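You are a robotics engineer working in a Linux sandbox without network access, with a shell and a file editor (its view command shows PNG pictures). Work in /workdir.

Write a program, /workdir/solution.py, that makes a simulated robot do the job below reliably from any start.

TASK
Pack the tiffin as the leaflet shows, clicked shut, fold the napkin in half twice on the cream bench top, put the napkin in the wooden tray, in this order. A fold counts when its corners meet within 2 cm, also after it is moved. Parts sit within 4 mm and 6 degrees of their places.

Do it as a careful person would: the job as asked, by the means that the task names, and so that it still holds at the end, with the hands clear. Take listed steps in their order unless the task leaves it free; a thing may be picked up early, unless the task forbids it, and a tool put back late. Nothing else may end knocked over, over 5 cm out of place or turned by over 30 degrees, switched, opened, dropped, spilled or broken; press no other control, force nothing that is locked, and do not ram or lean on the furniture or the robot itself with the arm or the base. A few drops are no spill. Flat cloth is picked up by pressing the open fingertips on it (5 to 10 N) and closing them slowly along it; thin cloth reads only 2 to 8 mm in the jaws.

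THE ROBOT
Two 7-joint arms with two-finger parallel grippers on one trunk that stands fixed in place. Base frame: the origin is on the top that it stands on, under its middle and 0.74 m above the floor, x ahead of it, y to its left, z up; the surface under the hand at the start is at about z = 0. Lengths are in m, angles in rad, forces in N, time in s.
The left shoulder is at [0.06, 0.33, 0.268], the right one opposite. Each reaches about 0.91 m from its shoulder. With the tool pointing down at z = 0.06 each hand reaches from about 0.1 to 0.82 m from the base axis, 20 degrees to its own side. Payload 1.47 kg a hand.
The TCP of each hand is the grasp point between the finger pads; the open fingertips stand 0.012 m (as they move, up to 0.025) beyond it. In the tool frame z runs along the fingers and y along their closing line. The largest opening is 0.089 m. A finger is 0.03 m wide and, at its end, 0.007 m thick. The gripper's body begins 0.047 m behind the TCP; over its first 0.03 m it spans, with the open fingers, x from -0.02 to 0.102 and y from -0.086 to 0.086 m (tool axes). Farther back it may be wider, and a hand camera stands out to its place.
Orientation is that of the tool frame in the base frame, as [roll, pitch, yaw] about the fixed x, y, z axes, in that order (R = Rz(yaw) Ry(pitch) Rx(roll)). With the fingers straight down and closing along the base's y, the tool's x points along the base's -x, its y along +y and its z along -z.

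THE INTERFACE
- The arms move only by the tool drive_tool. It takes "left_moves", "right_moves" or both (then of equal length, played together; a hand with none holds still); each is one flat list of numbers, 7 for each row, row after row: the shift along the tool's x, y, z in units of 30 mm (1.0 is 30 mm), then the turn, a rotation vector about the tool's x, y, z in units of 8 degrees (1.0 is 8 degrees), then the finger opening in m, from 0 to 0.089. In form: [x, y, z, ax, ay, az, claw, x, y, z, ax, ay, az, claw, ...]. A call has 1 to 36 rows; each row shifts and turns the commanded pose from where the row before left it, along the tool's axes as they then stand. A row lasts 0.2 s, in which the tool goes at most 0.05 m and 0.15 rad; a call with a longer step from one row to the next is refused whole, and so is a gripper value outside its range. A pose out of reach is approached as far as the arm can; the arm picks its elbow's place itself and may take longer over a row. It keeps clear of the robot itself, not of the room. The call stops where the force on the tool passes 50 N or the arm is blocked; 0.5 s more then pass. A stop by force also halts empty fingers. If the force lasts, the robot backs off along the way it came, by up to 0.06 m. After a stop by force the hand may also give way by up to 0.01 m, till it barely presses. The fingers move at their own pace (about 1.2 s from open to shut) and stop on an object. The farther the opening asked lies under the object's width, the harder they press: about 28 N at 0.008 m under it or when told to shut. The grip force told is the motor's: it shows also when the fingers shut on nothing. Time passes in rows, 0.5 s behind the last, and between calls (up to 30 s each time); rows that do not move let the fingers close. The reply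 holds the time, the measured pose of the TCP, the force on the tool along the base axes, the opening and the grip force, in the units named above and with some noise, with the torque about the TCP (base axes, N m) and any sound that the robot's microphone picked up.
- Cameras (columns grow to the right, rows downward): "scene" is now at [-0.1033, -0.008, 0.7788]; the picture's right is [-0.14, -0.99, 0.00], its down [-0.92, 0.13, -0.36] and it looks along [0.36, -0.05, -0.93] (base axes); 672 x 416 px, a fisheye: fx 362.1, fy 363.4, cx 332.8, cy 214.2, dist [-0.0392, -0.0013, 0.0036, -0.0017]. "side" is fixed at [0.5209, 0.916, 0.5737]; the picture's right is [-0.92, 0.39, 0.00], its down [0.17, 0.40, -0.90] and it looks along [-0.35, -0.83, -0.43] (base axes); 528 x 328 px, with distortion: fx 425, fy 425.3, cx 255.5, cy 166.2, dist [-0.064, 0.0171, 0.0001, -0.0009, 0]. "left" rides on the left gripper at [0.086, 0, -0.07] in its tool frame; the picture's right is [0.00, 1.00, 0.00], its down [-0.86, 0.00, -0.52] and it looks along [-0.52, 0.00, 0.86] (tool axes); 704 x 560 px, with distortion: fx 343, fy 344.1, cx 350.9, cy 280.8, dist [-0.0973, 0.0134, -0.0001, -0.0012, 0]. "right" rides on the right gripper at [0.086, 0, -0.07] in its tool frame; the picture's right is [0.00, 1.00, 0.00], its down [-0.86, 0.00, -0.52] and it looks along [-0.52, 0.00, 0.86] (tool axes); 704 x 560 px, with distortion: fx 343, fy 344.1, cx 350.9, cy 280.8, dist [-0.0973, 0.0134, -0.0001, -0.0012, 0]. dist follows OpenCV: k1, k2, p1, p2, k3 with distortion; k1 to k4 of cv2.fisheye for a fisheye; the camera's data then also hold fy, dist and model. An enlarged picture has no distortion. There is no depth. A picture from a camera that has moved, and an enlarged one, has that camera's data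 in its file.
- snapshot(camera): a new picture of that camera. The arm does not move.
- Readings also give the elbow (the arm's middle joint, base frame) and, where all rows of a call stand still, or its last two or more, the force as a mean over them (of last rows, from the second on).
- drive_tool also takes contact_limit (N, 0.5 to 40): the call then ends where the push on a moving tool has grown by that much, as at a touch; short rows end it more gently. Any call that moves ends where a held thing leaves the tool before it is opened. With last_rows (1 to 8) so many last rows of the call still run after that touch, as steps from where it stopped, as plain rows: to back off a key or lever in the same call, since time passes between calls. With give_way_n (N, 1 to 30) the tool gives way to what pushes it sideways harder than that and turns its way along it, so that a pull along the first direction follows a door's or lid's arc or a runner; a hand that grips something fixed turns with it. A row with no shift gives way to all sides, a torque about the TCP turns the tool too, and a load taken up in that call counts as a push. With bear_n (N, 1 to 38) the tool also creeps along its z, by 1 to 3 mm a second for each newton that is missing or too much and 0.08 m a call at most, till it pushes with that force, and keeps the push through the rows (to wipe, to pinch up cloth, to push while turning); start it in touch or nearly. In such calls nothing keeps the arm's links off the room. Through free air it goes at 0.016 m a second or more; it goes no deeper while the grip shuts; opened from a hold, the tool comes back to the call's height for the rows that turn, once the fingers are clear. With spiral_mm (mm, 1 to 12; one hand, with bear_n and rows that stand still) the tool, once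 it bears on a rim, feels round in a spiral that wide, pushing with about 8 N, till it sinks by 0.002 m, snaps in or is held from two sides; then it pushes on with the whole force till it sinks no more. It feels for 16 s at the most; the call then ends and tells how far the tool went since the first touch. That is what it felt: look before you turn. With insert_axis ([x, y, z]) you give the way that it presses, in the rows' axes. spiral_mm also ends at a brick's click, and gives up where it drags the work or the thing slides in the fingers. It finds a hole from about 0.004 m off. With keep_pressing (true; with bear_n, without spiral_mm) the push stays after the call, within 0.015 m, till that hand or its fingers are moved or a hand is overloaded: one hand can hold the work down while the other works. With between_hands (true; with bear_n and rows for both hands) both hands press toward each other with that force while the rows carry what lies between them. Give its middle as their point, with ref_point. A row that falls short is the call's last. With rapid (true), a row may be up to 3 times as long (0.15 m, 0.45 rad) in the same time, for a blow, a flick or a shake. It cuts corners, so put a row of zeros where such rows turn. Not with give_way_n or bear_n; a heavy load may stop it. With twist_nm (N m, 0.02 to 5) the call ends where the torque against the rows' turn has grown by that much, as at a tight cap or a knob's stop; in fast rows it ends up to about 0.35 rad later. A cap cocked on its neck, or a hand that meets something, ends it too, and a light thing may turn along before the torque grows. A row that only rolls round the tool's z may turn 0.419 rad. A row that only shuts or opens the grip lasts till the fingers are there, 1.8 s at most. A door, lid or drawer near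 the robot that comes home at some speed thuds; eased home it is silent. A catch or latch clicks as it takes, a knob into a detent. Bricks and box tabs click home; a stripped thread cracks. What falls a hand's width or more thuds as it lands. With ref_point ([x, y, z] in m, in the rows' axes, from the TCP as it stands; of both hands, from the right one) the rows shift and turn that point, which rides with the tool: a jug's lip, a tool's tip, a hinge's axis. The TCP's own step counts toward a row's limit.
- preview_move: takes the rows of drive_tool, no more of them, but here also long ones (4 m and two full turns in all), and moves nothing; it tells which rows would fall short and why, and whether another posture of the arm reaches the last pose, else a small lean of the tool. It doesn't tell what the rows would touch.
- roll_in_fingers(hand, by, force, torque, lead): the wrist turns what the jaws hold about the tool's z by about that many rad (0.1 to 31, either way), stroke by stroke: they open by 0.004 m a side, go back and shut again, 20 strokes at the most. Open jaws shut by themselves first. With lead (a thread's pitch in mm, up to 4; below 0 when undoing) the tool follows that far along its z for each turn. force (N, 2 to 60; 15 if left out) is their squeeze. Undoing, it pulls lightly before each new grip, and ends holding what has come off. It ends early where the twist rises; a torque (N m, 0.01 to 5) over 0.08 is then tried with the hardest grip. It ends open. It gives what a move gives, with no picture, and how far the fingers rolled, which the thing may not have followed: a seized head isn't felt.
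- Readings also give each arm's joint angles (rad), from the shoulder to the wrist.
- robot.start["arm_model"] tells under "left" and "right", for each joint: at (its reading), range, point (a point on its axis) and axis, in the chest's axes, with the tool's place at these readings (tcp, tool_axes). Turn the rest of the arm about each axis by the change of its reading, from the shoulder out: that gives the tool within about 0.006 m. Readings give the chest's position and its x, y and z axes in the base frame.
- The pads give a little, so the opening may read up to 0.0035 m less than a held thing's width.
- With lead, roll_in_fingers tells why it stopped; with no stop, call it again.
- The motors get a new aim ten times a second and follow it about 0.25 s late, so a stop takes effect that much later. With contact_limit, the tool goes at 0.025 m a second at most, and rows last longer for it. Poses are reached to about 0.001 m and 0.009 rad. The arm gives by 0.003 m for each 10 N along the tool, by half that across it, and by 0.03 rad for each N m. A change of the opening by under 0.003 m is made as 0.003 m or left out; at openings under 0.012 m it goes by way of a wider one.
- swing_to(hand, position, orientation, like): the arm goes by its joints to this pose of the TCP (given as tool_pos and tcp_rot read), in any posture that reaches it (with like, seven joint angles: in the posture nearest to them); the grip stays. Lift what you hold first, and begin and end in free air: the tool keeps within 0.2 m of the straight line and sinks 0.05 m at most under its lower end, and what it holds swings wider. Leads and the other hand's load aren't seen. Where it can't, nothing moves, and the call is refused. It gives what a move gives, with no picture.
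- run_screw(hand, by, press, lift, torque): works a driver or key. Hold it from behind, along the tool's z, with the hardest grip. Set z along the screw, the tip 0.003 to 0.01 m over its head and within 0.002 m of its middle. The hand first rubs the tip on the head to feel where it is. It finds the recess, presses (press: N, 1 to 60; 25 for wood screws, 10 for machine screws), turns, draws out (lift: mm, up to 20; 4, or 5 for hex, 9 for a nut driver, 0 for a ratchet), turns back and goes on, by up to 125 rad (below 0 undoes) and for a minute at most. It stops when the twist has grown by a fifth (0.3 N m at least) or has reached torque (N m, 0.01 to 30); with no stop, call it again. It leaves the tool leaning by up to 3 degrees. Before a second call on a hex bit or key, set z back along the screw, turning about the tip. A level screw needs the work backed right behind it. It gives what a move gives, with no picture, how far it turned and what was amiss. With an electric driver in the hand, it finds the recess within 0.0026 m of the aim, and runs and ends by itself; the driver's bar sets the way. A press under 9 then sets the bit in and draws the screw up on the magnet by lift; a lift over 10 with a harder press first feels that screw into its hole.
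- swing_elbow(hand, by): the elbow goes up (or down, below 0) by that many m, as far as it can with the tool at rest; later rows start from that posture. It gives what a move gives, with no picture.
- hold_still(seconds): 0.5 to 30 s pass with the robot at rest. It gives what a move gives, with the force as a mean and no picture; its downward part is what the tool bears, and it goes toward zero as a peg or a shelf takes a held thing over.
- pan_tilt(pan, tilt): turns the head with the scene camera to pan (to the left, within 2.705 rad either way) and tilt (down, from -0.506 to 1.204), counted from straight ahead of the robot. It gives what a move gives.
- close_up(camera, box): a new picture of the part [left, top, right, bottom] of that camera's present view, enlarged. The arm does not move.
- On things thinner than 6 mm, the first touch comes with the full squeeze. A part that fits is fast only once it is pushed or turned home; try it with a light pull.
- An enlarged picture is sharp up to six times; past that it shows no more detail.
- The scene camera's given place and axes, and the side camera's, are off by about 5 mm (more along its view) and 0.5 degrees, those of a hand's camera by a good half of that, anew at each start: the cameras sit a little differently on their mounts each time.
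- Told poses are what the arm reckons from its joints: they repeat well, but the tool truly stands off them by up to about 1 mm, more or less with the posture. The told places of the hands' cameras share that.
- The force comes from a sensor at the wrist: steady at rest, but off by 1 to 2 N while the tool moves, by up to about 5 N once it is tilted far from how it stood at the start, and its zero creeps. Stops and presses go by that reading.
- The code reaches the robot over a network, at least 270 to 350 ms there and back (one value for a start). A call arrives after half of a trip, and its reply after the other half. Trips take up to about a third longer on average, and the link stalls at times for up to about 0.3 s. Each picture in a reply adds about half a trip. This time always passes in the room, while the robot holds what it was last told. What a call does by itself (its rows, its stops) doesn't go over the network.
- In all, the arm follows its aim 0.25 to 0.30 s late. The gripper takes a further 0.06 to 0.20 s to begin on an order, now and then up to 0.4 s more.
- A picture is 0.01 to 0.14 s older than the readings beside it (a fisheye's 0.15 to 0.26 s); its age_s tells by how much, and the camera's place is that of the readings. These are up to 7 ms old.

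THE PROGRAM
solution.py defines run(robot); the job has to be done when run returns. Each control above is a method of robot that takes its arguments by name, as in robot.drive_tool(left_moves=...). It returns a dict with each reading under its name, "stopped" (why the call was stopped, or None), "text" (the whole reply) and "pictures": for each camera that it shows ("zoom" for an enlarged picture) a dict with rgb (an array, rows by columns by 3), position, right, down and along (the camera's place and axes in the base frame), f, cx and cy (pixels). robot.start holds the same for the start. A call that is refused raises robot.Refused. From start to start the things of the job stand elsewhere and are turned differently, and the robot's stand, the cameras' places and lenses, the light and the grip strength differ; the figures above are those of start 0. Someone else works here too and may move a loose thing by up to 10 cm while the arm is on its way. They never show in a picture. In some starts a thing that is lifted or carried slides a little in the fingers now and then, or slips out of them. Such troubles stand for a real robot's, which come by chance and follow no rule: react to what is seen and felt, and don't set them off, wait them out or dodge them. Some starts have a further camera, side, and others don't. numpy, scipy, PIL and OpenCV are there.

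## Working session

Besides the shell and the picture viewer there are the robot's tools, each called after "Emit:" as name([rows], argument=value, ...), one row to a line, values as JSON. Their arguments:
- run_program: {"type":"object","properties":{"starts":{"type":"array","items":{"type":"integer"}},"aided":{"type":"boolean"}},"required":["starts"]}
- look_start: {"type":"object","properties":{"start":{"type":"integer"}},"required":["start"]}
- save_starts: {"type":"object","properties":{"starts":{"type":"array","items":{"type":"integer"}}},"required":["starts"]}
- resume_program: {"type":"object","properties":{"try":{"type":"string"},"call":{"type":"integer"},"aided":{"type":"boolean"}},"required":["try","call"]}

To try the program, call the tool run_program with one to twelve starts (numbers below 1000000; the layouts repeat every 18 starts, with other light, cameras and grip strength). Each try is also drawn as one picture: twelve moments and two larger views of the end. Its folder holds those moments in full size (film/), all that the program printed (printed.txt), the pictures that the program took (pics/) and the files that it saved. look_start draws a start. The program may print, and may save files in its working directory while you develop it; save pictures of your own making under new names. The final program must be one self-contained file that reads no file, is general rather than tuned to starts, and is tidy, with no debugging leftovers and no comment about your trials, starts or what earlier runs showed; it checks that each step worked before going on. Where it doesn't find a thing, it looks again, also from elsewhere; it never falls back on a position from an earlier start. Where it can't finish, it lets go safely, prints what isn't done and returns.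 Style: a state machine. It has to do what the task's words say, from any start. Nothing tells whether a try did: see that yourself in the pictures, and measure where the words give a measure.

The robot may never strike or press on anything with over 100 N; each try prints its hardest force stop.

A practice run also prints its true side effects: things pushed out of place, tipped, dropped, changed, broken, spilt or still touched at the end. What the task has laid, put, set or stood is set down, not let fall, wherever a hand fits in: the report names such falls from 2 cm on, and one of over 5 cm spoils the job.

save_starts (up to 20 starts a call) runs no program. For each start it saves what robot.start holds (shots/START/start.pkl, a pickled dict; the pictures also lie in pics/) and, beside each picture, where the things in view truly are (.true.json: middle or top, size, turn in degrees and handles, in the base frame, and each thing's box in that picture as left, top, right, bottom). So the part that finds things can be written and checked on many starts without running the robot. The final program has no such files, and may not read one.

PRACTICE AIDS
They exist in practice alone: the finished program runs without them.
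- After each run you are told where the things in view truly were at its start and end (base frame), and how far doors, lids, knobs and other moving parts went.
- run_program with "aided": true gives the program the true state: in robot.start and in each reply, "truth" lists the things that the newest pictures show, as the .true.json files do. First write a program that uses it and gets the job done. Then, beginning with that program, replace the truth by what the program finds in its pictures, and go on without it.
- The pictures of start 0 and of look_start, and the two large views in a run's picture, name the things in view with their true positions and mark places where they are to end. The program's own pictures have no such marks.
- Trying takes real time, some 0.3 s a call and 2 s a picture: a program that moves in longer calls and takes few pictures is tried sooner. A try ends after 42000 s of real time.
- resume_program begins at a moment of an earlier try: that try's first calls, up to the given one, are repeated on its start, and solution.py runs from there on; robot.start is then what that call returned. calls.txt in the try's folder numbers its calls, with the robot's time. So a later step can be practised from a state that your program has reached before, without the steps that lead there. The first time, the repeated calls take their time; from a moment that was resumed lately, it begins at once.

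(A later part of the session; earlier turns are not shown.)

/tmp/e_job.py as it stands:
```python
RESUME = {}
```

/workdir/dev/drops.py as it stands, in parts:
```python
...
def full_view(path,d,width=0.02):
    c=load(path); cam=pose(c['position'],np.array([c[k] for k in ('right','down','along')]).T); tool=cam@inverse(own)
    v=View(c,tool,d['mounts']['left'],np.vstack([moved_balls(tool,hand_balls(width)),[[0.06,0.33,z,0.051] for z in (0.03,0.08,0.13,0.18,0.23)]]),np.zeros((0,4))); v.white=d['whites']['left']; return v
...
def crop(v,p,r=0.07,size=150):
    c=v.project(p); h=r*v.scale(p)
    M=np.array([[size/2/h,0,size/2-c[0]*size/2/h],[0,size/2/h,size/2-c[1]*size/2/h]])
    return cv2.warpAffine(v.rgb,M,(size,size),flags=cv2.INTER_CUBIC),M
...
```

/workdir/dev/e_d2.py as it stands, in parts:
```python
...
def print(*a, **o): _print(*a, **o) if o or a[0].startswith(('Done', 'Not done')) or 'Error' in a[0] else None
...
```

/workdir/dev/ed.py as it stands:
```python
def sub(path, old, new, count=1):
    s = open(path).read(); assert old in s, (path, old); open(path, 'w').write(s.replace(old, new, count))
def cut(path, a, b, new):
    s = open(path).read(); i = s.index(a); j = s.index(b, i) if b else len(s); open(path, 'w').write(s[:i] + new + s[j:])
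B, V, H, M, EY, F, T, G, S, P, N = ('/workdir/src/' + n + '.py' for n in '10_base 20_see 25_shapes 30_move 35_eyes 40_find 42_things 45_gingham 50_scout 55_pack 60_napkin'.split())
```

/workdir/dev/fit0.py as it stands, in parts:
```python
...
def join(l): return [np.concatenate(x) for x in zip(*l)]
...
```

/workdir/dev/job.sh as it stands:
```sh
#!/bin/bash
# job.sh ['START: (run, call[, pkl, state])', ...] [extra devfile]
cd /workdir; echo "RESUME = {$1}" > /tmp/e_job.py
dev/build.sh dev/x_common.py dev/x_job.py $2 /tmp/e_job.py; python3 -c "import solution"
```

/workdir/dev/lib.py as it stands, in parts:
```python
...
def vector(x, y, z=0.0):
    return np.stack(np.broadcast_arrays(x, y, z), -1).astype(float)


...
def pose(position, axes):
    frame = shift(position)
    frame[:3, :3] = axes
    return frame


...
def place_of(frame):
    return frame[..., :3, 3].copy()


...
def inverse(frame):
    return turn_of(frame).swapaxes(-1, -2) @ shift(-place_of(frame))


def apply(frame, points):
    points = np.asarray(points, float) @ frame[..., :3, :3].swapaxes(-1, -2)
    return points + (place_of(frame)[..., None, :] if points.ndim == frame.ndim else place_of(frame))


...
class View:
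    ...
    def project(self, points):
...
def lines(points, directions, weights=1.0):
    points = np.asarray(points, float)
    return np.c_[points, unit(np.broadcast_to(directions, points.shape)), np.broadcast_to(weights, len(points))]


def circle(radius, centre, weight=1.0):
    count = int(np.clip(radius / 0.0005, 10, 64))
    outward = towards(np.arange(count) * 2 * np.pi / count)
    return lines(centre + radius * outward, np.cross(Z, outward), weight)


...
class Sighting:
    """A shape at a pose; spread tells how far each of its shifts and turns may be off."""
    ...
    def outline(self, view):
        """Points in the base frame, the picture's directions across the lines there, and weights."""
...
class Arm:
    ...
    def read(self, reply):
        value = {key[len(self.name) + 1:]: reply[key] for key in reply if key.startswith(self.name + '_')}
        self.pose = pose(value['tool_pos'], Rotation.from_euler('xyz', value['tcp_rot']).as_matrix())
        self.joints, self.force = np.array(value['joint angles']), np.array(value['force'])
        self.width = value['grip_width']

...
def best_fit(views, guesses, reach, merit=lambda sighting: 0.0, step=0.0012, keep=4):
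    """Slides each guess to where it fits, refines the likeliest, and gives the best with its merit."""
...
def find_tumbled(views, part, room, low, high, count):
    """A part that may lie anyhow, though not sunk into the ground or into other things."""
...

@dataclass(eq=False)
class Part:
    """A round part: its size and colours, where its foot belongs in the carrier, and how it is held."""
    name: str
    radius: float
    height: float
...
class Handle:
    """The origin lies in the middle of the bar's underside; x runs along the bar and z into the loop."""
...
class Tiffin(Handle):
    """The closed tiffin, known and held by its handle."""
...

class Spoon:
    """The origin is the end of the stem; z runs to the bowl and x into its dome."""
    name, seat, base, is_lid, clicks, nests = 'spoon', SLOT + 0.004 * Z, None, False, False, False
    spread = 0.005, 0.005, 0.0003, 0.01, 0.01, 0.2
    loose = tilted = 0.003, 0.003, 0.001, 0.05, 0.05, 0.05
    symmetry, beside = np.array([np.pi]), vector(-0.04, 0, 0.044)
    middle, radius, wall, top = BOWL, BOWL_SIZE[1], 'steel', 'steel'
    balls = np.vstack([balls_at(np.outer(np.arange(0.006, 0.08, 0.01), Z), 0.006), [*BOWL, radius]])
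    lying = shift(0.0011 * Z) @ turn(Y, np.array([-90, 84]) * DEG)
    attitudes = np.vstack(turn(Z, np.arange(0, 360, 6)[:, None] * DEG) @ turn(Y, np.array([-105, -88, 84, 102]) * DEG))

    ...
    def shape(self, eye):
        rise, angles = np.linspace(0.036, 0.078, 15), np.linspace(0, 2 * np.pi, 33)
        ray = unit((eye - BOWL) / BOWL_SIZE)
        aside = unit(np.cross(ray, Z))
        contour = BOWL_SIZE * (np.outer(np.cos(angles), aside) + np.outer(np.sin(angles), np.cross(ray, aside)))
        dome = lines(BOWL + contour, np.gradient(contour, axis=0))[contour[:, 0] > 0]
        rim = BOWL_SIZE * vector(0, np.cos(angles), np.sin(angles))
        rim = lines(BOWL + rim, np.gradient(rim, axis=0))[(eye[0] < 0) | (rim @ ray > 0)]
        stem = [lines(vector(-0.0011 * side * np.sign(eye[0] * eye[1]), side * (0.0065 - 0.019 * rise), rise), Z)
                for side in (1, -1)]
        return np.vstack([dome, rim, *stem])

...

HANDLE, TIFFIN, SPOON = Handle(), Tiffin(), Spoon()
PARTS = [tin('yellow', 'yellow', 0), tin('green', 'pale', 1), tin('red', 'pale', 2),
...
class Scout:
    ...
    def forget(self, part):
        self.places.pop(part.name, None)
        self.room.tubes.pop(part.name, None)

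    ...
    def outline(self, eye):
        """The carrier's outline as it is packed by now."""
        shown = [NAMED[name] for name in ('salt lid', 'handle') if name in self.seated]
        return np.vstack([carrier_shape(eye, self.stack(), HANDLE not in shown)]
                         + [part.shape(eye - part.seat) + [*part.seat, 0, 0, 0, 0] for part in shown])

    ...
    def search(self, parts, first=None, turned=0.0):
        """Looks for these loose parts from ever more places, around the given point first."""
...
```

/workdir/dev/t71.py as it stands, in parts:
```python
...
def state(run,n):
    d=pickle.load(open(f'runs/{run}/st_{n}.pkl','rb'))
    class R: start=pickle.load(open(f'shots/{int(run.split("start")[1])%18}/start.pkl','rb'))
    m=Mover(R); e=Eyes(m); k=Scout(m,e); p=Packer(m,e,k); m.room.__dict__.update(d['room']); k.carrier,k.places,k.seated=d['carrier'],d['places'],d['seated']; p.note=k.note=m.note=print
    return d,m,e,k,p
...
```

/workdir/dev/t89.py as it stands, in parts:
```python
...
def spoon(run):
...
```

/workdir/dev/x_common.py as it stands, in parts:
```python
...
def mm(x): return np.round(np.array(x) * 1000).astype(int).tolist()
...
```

```bash
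cd /workdir && for d in runs/13[045]_*; do grep -A3 "STATE uncover" $d/log.txt | grep " carrier" | awk '{printf "%s/", $3}'; echo -n " "; done; echo; for s in 163 164 167 169 172 174 179; do echo -n "$s: "; sed -n '/DROP carrier/,/STATE pack/p' runs/135_start$s/log.txt | grep -E " carrier|grip|SETB" | cut -d' ' -f2- | sed 's/, /,/g; s/SETBACK park the//' | cut -c1-60 | tr '\n' '|'; echo; done; for s in 164 172 174 179 169; do echo "$s: "; sed -n '/DROP spoon/,$p' runs/135_start$s/log.txt | grep -vE "STATE|carry|skim|DROP|plan" | cut -d' ' -f2- | sed 's/, /,/g; s/SETBACK pack the//; s/ spoon//; s/  */ /g' | cut -c1-70 | head -24 | tr '\n' '|'; echo; done
```

```text
0.61/0.74/ 0.63/0.6/0.62/0.64/ 0.66/0.53/ 0.75/0.85/ 0.72/0.79/ 0.69/0.53/ 0.67/0.64/ 0.65/0.73/ 0.61/0.42/ 0.75/0.79/ 0.65/0.71/ 0.75/0.75/ 0.73/0.82/ 0.71/0.76/ 0.78/0.86/ 0.69/0.78/ 0.76/0.83/ 0.67/0.61/ 0.58/0.73/ 0.71/0.68/ 0.61/0.59/ 0.66/0.73/ 0.68/0.62/ 0.56/0.45/  0.64/0.58/ 0.78/0.84/ 0.76/0.83/ 0.7/0.75/ 0.64/0.58/ 0.48/0.53/ 0.67/0.64/ 0.65/0.72/ 0.54/0.49/ 0.73/0.55/ 0.54/0.47/ 
163: DROP carrier row 5/27 from 162 to [298,94,82] foot 0 tilt 4 |SETBACK park it slipped out of the fingers|carrier 0.65|carrier 0.29| carrier is not to be seen|carrier 0.48|carrier 0.38|confirm carrier [-1,0,-7] (0.96,1.0)|confirm carrier [-1,-2,-5] (0.92,1.0)|grip 0.0096 [-0.1 -0.3  0.4] [ 0.8  0.  -0.5]|
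164: DROP carrier row 12/36 from 162 to [329,325,89] foot 5 tilt |SETBACK park it slipped out of the fingers|carrier 0.59|carrier 0.39|confirm carrier [-1,7,-10] (0.66,1.0)|confirm carrier [0,1,-7] (0.93,1.0)|grip 0.0179 [ 0.1  0.1 -0.1] [ 0.3 -0.2  0.6]| fingers did not get the carrier|carrier 0.44|carrier 0.33|confirm carrier None (0.34,1.0)| carrier is no longer where it was|carrier 0.44|carrier 0.28| carrier is not to be seen|carrier 0.53|carrier 0.55|confirm carrier [-1,4,-8] (0.9,1.0)|confirm carrier [-1,8,-5] (0.85,1.0)|grip 0.0179 [0.1 0.4 0.4] [ 0.5 -0.4  0.6]| fingers did not get the carrier|carrier 0.39|carrier 0.26| carrier is not to be seen|carrier 0.44|carrier 0.47|confirm carrier [-1,3,-8] (0.93,1.0)|confirm carrier [-1,3,-6] (0.88,1.0)|grip 0.0096 [ 0.7 -0.2  2.8] [-0.7 -0.1  3.7]|
167: DROP carrier row 4/35 from 162 to [318,262,83] foot -2 tilt |SETBACK park it slipped out of the fingers|carrier 0.64|carrier 0.61|confirm carrier [2,-2,-5] (0.97,1.0)|confirm carrier [2,-2,-5] (0.92,1.0)|grip 0.0096 [-0.2 -0.8  1.7] [-3.3 -2.3  2. ]|
169: DROP carrier row 6/27 from 162 to [390,316,86] foot 9 tilt 0|SETBACK park it slipped out of the fingers|carrier 0.54|carrier 0.41|confirm carrier [5,5,-8] (0.5,1.0)|confirm carrier [-1,0,-6] (0.7,1.0)|grip 0.0181 [-0.2  0.4  0.5] [0.7 3.  1.3]| fingers did not get the carrier|carrier 0.49|carrier 0.43|confirm carrier [3,1,-7] (0.58,1.0)|confirm carrier [1,0,-6] (0.75,1.0)|grip 0.0097 [ 0.8 -1.1  3. ] [ 0.4 -0.3  5.5]|
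172: DROP carrier row 2/35 from 162 to [343,57,83] foot -1 tilt 4|SETBACK park it slipped out of the fingers|carrier 0.75|carrier 0.7|confirm carrier [1,-1,-4] (0.97,1.0)|confirm carrier [1,-1,-4] (0.95,1.0)|grip 0.0096 [ 0.4 -0.1  0.5] [2.3 2.3 1.8]|
174: DROP carrier row 10/35 from 162 to [419,108,82] foot -3 tilt|SETBACK park it slipped out of the fingers|carrier 0.48|carrier 0.38|confirm carrier [1,1,-6] (0.89,1.0)|confirm carrier [1,0,-4] (0.91,1.0)|grip 0.0096 [-0.2  0.2  0.2] [-3.   0.9 -0.8]|
179: DROP carrier row 10/26 from 162 to [337,455,97] foot 4 tilt |SETBACK park it slipped out of the fingers|carrier 0.46|carrier 0.79|confirm carrier [0,1,-4] (0.96,1.0)|confirm carrier [-2,0,-4] (0.92,1.0)|grip 0.0095 [ 0.  -0.6  0.4] [ 0.  -2.4 -0.7]|
164: 
SETBACK pack it slipped out of the fingers|find [0,0,0] 0.84 95|find [-1,0,-10] 0.83 89|confirm [-1,0,-12] (0.84,1.0)|confirm [-1,0,-12] (0.8,1.0)|594 drive_tool stopped in row 1 (left hand): the held thing left the t|SETBACK pack it slipped out of the fingers|confirm [0,-4,-13] (0.71,1.0)|confirm [1,-8,-13] (0.75,1.0)|grip 0.0036 [0.7 0.2 3.6] [0.6 0.9 2.9]| fingers did not get the|confirm [-1,0,-11] (0.91,1.0)|confirm [-2,2,-13] (0.86,1.0)|grip 0.0036 [0.5 0.6 3.8] [0.9 0. 2.4]| fingers did not get the|confirm [2,-6,-13] (0.7,1.0)|confirm [2,-8,-13] (0.74,1.0)|631 drive_tool stopped in row 2 (left hand): the held thing left the t|SETBACK pack it slipped out of the fingers|confirm [1,-4,-14] (0.69,1.0)|confirm [1,-4,-12] (0.77,1.0)|grip 0.0036 [0.7 0.5 3.2] [-0.4 -0.3 3.1]| fingers did not get the|confirm [0,0,-10] (0.95,1.0)|
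172: 
SETBACK pack it slipped out of the fingers|find [-2,-6,-1] 0.82 100|find [-1,-1,1] 0.84 92|confirm [-3,-5,0] (0.78,1.0)|confirm [-4,-8,0] (0.69,1.0)|grip 0.0021 [0.5 1.7 3. ] [1. 0.7 0.3]| fingers did not get the|confirm [-4,-7,0] (0.81,1.0)|confirm [-6,-11,-1] (0.72,1.0)|grip 0.0024 [0.1 1.7 3.2] [0.9 0.7 0.3]| fingers did not get the|confirm [-5,-10,-1] (0.8,1.0)|confirm [-7,-13,-2] (0.74,1.0)|grip 0.0027 [0.2 1.5 2.9] [1.1 0.7 0.5]| fingers did not get the|confirm [-7,-10,-2] (0.77,1.0)|confirm [-10,-15,-3] (0.72,1.0)|grip 0.0036 [0.5 1.1 2.9] [1.1 0.4 0.3]| fingers did not get the|confirm [-9,-13,-3] (0.8,1.0)|confirm [-12,-17,-3] (0.72,1.0)|grip 0.0033 [0.6 2.1 3.8] [1.3 0.4 0.2]| fingers did not get the|confirm [-9,-14,-4] (0.75,1.0)|
174: 
SETBACK pack it slipped out of the fingers|find [-1,-4,0] 0.72 96|find [0,-1,1] 0.71 92|confirm [-1,-2,-1] (0.74,1.0)|confirm [-1,-3,-3] (0.8,1.0)|grip 0.0 [ 0.5 0. -0.5] [-0.7 0.2 2.1]| fingers did not get the|confirm [-3,-5,-1] (0.72,1.0)|confirm [-1,-3,0] (0.68,1.0)|grip 0.0 [1.1 0.4 1.4] [-1.6 2.2 2. ]| fingers did not get the|confirm [0,-2,0] (0.79,1.0)|confirm [0,-2,1] (0.73,1.0)|grip 0.0 [ 0.1 0.2 -0.8] [-0.6 0.6 1.6]| fingers did not get the|confirm [-1,-3,-3] (0.75,1.0)|confirm [-1,-3,-3] (0.81,1.0)|grip 0.0 [ 0.1 0.4 -0.3] [-2.9 0.4 2.7]| fingers did not get the|confirm [-6,-7,-4] (0.56,1.0)|confirm [-8,-8,-3] (0.57,1.0)|grip 0.0117 [ 0. 0.1 -0.6] [-2.1 0.7 -0.9]|held [-3.7 4.1 0. ] [ 0.1 0. -0.9] -0.01|down [-1,0,2]|
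179: 
SETBACK pack it slipped out of the fingers|find [0,-2,0] 0.8 95|find [0,1,0] 0.82 92|confirm [-1,1,-3] (0.8,1.0)|confirm [-1,1,-2] (0.89,1.0)|grip 0.0121 [ 0.5 0.1 -0.7] [-0.4 0.6 -1. ]|held [-0.9 2.5 0.2] [ 2.9 0.9 -0.1] 0.91|down [2,1,0]|confirm [2,-2,0] (0.73,1.0)|confirm [1,-1,0] (0.81,1.0)|grip 0.0121 [ 0.2 0. -2.8] [-0.3 -0.7 4.6]|held [-0.4 0.7 0.1] [-0.1 -0.3 -2. ] 0.49|pass 22 [-90. 60. 60.]|confirm None (0.74,0.0)| is no longer where it was|560 drive_tool stopped in row 11 (right hand): the held thing left the|find [3,-1,-9] 0.6 88|find [0,-2,0] 0.66 90|confirm [0,-3,-3] (0.78,1.0)|confirm [0,-3,-3] (0.82,1.0)|grip 0.0029 [ 1. -0.7 4.3] [ 0.5 0.8 -0.1]| fingers did not get the|confirm [7,-1,-2] (0.69,1.0)|confirm [9,-1,-2] (0.7,1.0)|
169: 
SETBACK pack it slipped out of the fingers|find [0,0,0] 0.73 94|find [0,0,0] 0.7 93|confirm [2,-1,-1] (0.79,1.0)|confirm [3,-2,-1] (0.81,1.0)|grip 0.0116 [-0.8 0.6 -2.3] [0.3 1. 0.8]|held [ 3.5 3.7 -0.1] [ 0. 0.7 -0.2] 0.05|down [-1,-1,2]|confirm [0,0,3] (0.76,1.0)|confirm [0,0,4] (0.74,1.0)|grip 0.012 [ 0.2 0.5 -1.9] [-0.9 0.1 -0.3]|held [-1. 0.3 -0.3] [-0.3 3.5 0.4] 0.94|pass 24 [-90. 60. 75.]|confirm [0,-1,1] (0.81,0.0)|confirm None (0.65,0.0)| is no longer where it was|640 drive_tool stopped in row 11 (right hand): the held thing left the|find [0,1,-7] 0.52 87|find [0,-1,1] 0.51 89|find [286,352,-8] 0.33 82|find [327,406,6] 0.4 90|find [-118,255,40] 0.36 89|find [-127,665,8] 0.33 91|find [322,515,-1] 0.46 87|
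```

```bash
cd /workdir && cat > dev/pics.py <<'E'
# pics.py RUN 'regex' offset count [size] : pictures taken from the log line on (offset in pictures)
import sys,re,glob,cv2,numpy as np
def listing(run):
    calls=[l.split() for l in open(f'runs/{run}/calls.txt')]
    return list(zip([float(c[1]) for c in calls if c[-1] in ('snapshot','close_up')][::-1],[p for p in sorted(glob.glob(f'runs/{run}/pics/*.png'),key=lambda p:int(p.split('/')[-1].split('_')[0])) if '/000_' not in p][::-1]))[::-1]
def after(run,rx,off,n,which=0):
    t=[float(l.split()[0]) for l in open(f'runs/{run}/log.txt') if re.search(rx,l) and l[0].isdigit()][which]; L=listing(run)
    i=next((i for i,(q,_) in enumerate(L) if q>t+0.6),len(L)); return [p for _,p in L[i+off:i+off+n]]
def show(paths,cols,size=250,out='v/a.png'):
    ims=[cv2.resize(cv2.imread(p) if isinstance(p,str) else p,(size,size),interpolation=cv2.INTER_AREA) for p in paths]; ims+=[ims[0]*0]*(-len(ims)%cols)
    cv2.imwrite(out,np.vstack([np.hstack(ims[i:i+cols]) for i in range(0,len(ims),cols)]))
if __name__=='__main__':
    a=sys.argv[3:]; show(sum((after(a[i],a[i+1],int(a[i+2]),int(a[i+3])) for i in range(0,len(a),4)),[]),int(sys.argv[1]),int(sys.argv[2]))
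E
python3 dev/pics.py 5 220 135_start164 'find spoon.* 95' 0 5 135_start172 'find spoon.* 100' 0 5 135_start174 'find spoon.* 96' 0 5
```

```text
(no output)
```

View /workdir/v/a.png

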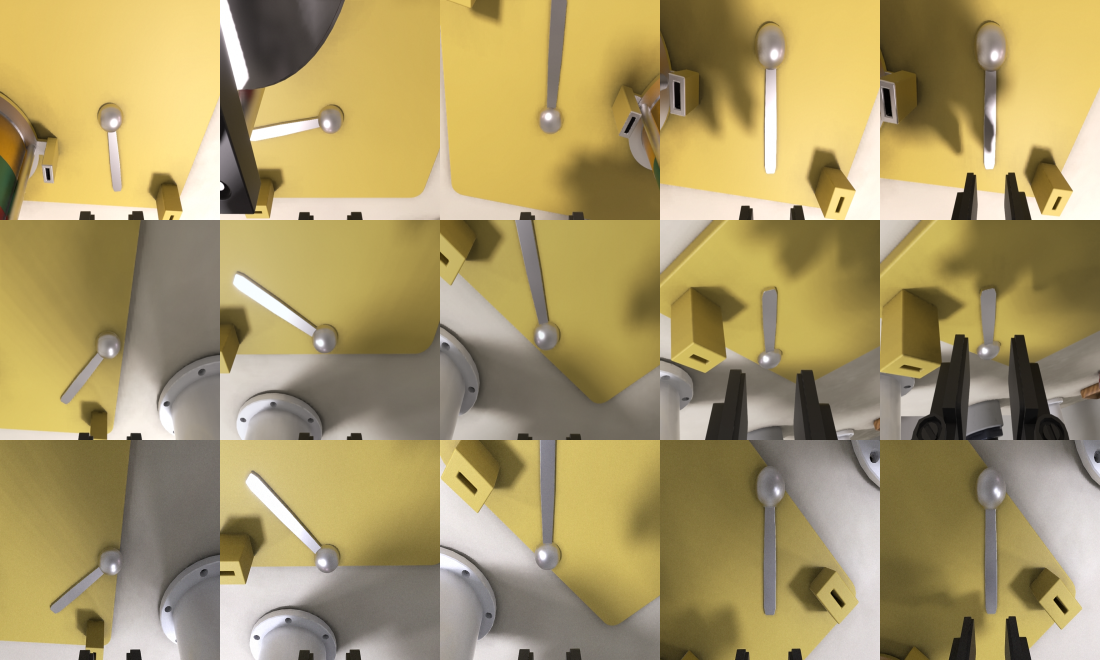

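```bash
cd /workdir && PYTHONPATH=dev python3 - <<'E'
from ed import *
sub(T, '''class Spoon:
    """The origin is the end of the stem; z runs to the bowl and x into its dome."""
''', '''@dataclass(eq=False)
class Spoon:
    """The origin is the end of the stem; z runs to the bowl and x into its dome."""
    hidden: float    # how much of the stem a slot hides
''')
sub(T, "rise, angles = np.linspace(0.036, 0.078, 15), np.linspace(0, 2 * np.pi, 33)", "rise, angles = np.arange(0.078, self.hidden, -0.003), np.linspace(0, 2 * np.pi, 33)")
sub(T, "        return np.vstack([dome, rim, *stem])", "        end = lines(vector(0, np.linspace(-0.004, 0.004, 7)), Y, 2.0 * (not self.hidden))\n        return np.vstack([dome, rim, *stem, end])")
sub(T, "HANDLE, TIFFIN, SPOON = Handle(), Tiffin(), Spoon()", "HANDLE, TIFFIN, SPOON, LOOSE_SPOON = Handle(), Tiffin(), Spoon(0.035), Spoon(0)")
E
dev/job.sh; cat > dev/t93.py <<'E'
from drops import *
from pics import *
from multiprocessing import Pool
def laststate(run): return state(run,max(int(p.split('_')[-1][:-4]) for p in glob.glob(f'runs/{run}/st_*.pkl')))
def one(s):
    run=f'135_start{s}'; d,m,e,k,p=laststate(run); k.forget(SPOON)
    c=np.array(eval(re.search(r'DROP spoon.* to (\[.*?\])',open(f'runs/{run}/log.txt').read())[1]))/1000
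    views=[full_view(q,d) for q in after(run,'find spoon',0,5,[i for i,l in enumerate([l for l in open(f'runs/{run}/log.txt') if 'find spoon' in l]) if '(' not in l][0])]
    g,me=find_tumbled(views[:3],LOOSE_SPOON,m.room,c-0.05,c+0.05,2); out=f"{s} {me:.2f} {mm(apply(g.pose,(0.005,0,0.053))-c)} {g.pose[2,:]}"; ims=[]
    for v in views:
        if v in views[3:]:
            h,me=best_fit([v],[Sighting(LOOSE_SPOON.shape,g.pose,SPOON.tilted)],0.008,step=0.001); out+=f" |{me:.2f} {mm(place_of(inverse(g.pose)@h.pose))}"
        im,M=crop(v,apply(g.pose,0.055*Z),0.062,260)
        for q in v.project(g.outline(v)[0]): cv2.circle(im,tuple(int(round(x)) for x in M@[*q,1]),0,(255,0,0),-1)
        ims.append(im[...,::-1])
    return out,ims
if __name__=='__main__':
    R=Pool(2).map(one,[164,172,174,163,169,179]); print('\n'.join(r[0] for r in R)); show(sum((r[1][:4] for r in R[:2]),[]),4,260)
E
time python3 dev/t93.py
```

```text
164 0.83 [0, 1, 0] [ 1.     0.009 -0.021  0.01 ] |0.86 [1, 0, 0] |0.85 [1, 0, 0]
172 0.82 [0, -1, 0] [ 1.    -0.006 -0.021  0.01 ] |0.83 [0, -1, 1] |0.80 [0, -1, 1]
174 0.74 [0, 0, 1] [ 0.998 -0.056 -0.028  0.012] |0.78 [0, -1, 0] |0.77 [0, -1, 0]
163 0.82 [0, -1, -1] [-0.996  0.077 -0.044  0.013] |0.78 [0, 0, 0] |0.00 [0, 2, 11]
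169 0.73 [0, 1, 1] [ 0.974  0.222 -0.035  0.012] |0.75 [0, -1, 0] |0.77 [0, -1, 0]
179 0.79 [0, 1, 0] [ 0.999  0.024 -0.031  0.011] |0.83 [0, 1, 0] |0.88 [0, 1, -1]
real	0m14.566s
user	0m28.010s
sys	0m0.310s
```

View /workdir/v/a.png

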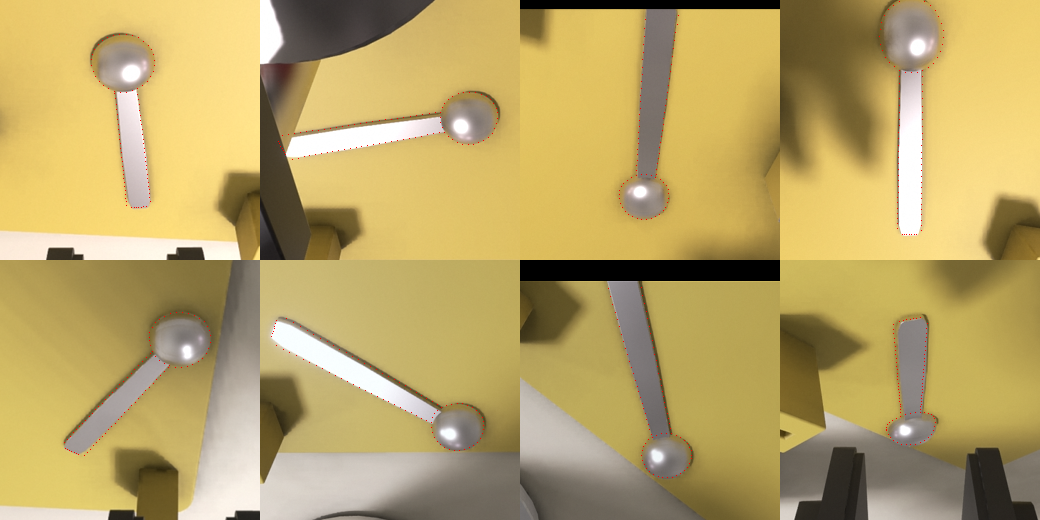

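```bash
cd /workdir && cat > dev/lg.sh <<'E'
#!/bin/bash
# lg.sh RUN 'from regex' N [exclude regex]
echo -n "$1: "; sed -En "/$2/,\$p" /workdir/runs/$1/log.txt | grep -vE "STATE|carry|push|${4:-zzz}" | cut -d' ' -f2- | sed 's/, /,/g; s/SETBACK [a-z_]* \(the \)\?/!/; s/  */ /g; s/\[ /[/g' | cut -c1-${W:-80} | head -$3 | tr '\n' '|'; echo
E
chmod +x dev/lg.sh; dev/lg.sh 135_start166 'DROP salt lid' 14; dev/lg.sh 135_start176 'DROP pickle lid' 14; dev/lg.sh 135_start165 'DROP pickle lid' 32; dev/lg.sh 135_start171 'PACKED cover' 30;  W=200 dev/lg.sh 135_start169 'DROP handle' 24
```

```text
135_start166: DROP salt lid row 5/24 from 38 to [326,143,13] foot -2 tilt 21 hand [359,141,65]|!it slipped out of the fingers|find salt lid [1,1,-2] 0.88 21|find salt lid [1,2,0] 0.42 20|find salt lid [2,0,-3] 0.86 21|find salt lid [1,2,0] 0.42 20|find salt lid [0,2,-1] 0.52 21|find salt lid [1,2,0] 0.41 20|find salt lid [2,2,-1] 0.82 22|find salt lid [1,2,0] 0.42 20|find salt lid [-1,5,-1] 0.74 28|find salt lid [1,2,0] 0.4 20|find salt lid [-7,128,98] 0.07 135|!salt lid is not to be seen|
135_start176: DROP pickle lid row 11/24 from 98 to [349,307,7] foot 0 tilt 0 hand [337,318,159|!it slipped out of the fingers|find pickle lid [0,1,0] 0.78 5|find pickle lid [0,1,-1] 0.49 4|find pickle lid [-1,0,-2] 0.91 3|find pickle lid [2,2,2] 0.36 40|find pickle lid [0,1,1] 0.37 4|find pickle lid [-1,-1,-1] 0.81 7|find pickle lid [2,2,1] 0.34 36|find pickle lid [-1,0,-1] 0.8 39|find pickle lid [2,2,2] 0.37 36|find pickle lid [-92,591,38] 0.28 93|!pickle lid is not to be seen|find pickle lid [-104,619,34] 0.36 86|
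135_start165: DROP pickle lid row 2/24 from 28 to [260,436,16] foot 9 tilt 0 hand [273,421,66]|!it slipped out of the fingers|find pickle lid [0,0,0] 0.93 6|find pickle lid [0,0,-1] 0.92 3|plan left 135 [-0.3 -0.6 0.1 2.9 -0.1 0.9 2.2]|confirm pickle lid [0,0,-1] (0.89,1.0)|confirm pickle lid [0,0,-1] (0.91,1.0)|grip 0.041 [0.3 -0.3 0.5] [-0.2 0. 0.5]|skim 18 [0] [0.1] 6 [0,0,0,0,0,0,0,0,1,1,2,3,4,7,13,14,15,15,15,15,16]|check ([0,-1],-0.2) 0.49|held [-0.6 -0.3 -0. ] [-0.1 -0.1 0. ] 0.9|held [0.3 -0.4 0.5] [-0.4 -0.2 0. ] 0.9|confirm pickle pot None (0.19,0.0) None|hover [-0.1 -0.3 15.3]|touch [-0.5 0.3 -4. ] [0.3 0.4 0.2] heard: snap|top [-0.3 0.4 -4. ]|check ([0,-1],-0.0) 0.62|seat pickle lid None (0.28,1.0) None true [-1,1,-27] 3|!pickle lid does not sit in its place|carrier 0.35|carrier 0.44|check ([79,-84],-94.7) 0.42|seat pickle lid None (0.18,0.0) None true [-1,1,-27] 3|find pickle lid [0,-1,0] 0.86 3|find pickle lid [0,-1,-1] 0.81 3|plan left 11 [-0.5 0.2 0.6 2. 0.1 1.5 0.3]|confirm pickle lid [0,-1,0] (0.47,0.85)|confirm pickle lid None (0.62,0.0)|!pickle lid is no longer where it was|carrier 0.46|carrier 0.41|check ([20,-2],-15.3) 0.41|
135_start171: PACKED cover|plan left 52 [-1.3 -0.3 -0. 2.7 0.1 1. -0.4]|confirm handle [3,-1,0] (0.84,1.0)|confirm handle [3,0,1] (0.84,1.0)|grip 0.0119 [0.2 0.1 0.6] [0.1 0.2 1. ]|skim 28 [-80] [0.55] 8 [2,5,4,2,0,0,0,0,0,0,0,0,0,0,0,0,0,0,0,0,0,0,0,0,1,1,1]|DROP handle row 3/32 from 78 to [110,489,7] foot -5 tilt 99 hand [177,513,90]|!it slipped out of the fingers|refit board [0,0,0] 0.89|find handle [5,-3,0] (0.69,0.97)|plan left -125 [-1.7 -0.8 0.5 3. 0.6 1. 2.4]|confirm handle [3,-3,1] (0.53,0.77)|confirm handle [3,-4,2] (0.5,0.97)|grip 0.0119 [-0.3 -0.5 0.6] [0.2 -0.1 1.4]|419 drive_tool stopped in row 2 (left hand): the held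 thing left the tool; the c|!it slipped out of the fingers|refit board [0,0,0] 0.89|find handle [4,-3,0] (0.73,0.96)|plan left -128 [-1.6 -0.4 -0.1 2.8 -2.7 -0.6 -1.1]|confirm handle [2,-4,1] (0.48,0.97)|confirm handle [2,-4,2] (0.5,0.97)|met [0,1,-10] [-0.1 -0.1 1.4] [-49,22,6]|!fingers met something on the way to the handle|plan left -128 [-1.5 -0.4 -0.1 2.8 -2.8 -0.6 -1. ]|confirm handle [2,-5,2] (0.54,0.97)|confirm handle [2,-5,2] (0.46,0.85)|met [0,0,-10] [-0.1 0.1 1. ] [-49,22,6]|!fingers met something on the way to the handle|plan left -130 [-1.5 -0.4 -0.1 2.8 -2.8 -0.6 -1. ]|confirm handle [3,-5,4] (0.5,0.85)|
135_start169: DROP handle row 9/36 from 38 to [157,451,10] foot -7 tilt 108 hand [221,498,70]|!it slipped out of the fingers|refit board [0,1,0] 0.88|find handle [2,0,-2] (0.76,1.0)|plan left 79 [-1.9 -0.7 0.5 2.9 0.6 1.2 -0.5]|confirm handle [3,-1,-1] (0.77,1.0)|confirm handle [2,-2,0] (0.86,1.0)|grip 0.012 [-0.5 0.4 -0.1] [0.5 0.1 0.4]|skim 28 [-40] [0.55] 8 [1,4,3,0,0,0,0,0,0,0,0,0,0,0,0,0,0,0,1,1,1,1]|held [-0.4 -0.9 1.4] [0.1 0.6 1. ] 0.42|down [1,0,2]|refit board [0,-1,0] 0.9|find handle [-4,-1,-1] (0.78,1.0)|plan left 30 [-0.9 0.1 0.6 2.3 -0. 0.9 0.2]|confirm handle [-4,-2,0] (0.83,1.0)|confirm handle [-4,-2,0] (0.82,1.0)|grip 0.0796 [0.2 0.6 0.9] [-1.6 1.8 4.8]|held [-1.9 0. -1. ] [0.1 0.8 0.2] 0.8|down [0,0,0]|refit board [0,0,0] 0.9|find handle [0,0,-4] (0.78,1.0)|plan left 60 [-0.4 -0. 0. 2.4 0. 0.7 0.6]|confirm handle [0,0,-4] (0.88,1.0)|confirm handle [0,0,-5] (0.9,1.0)|
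```

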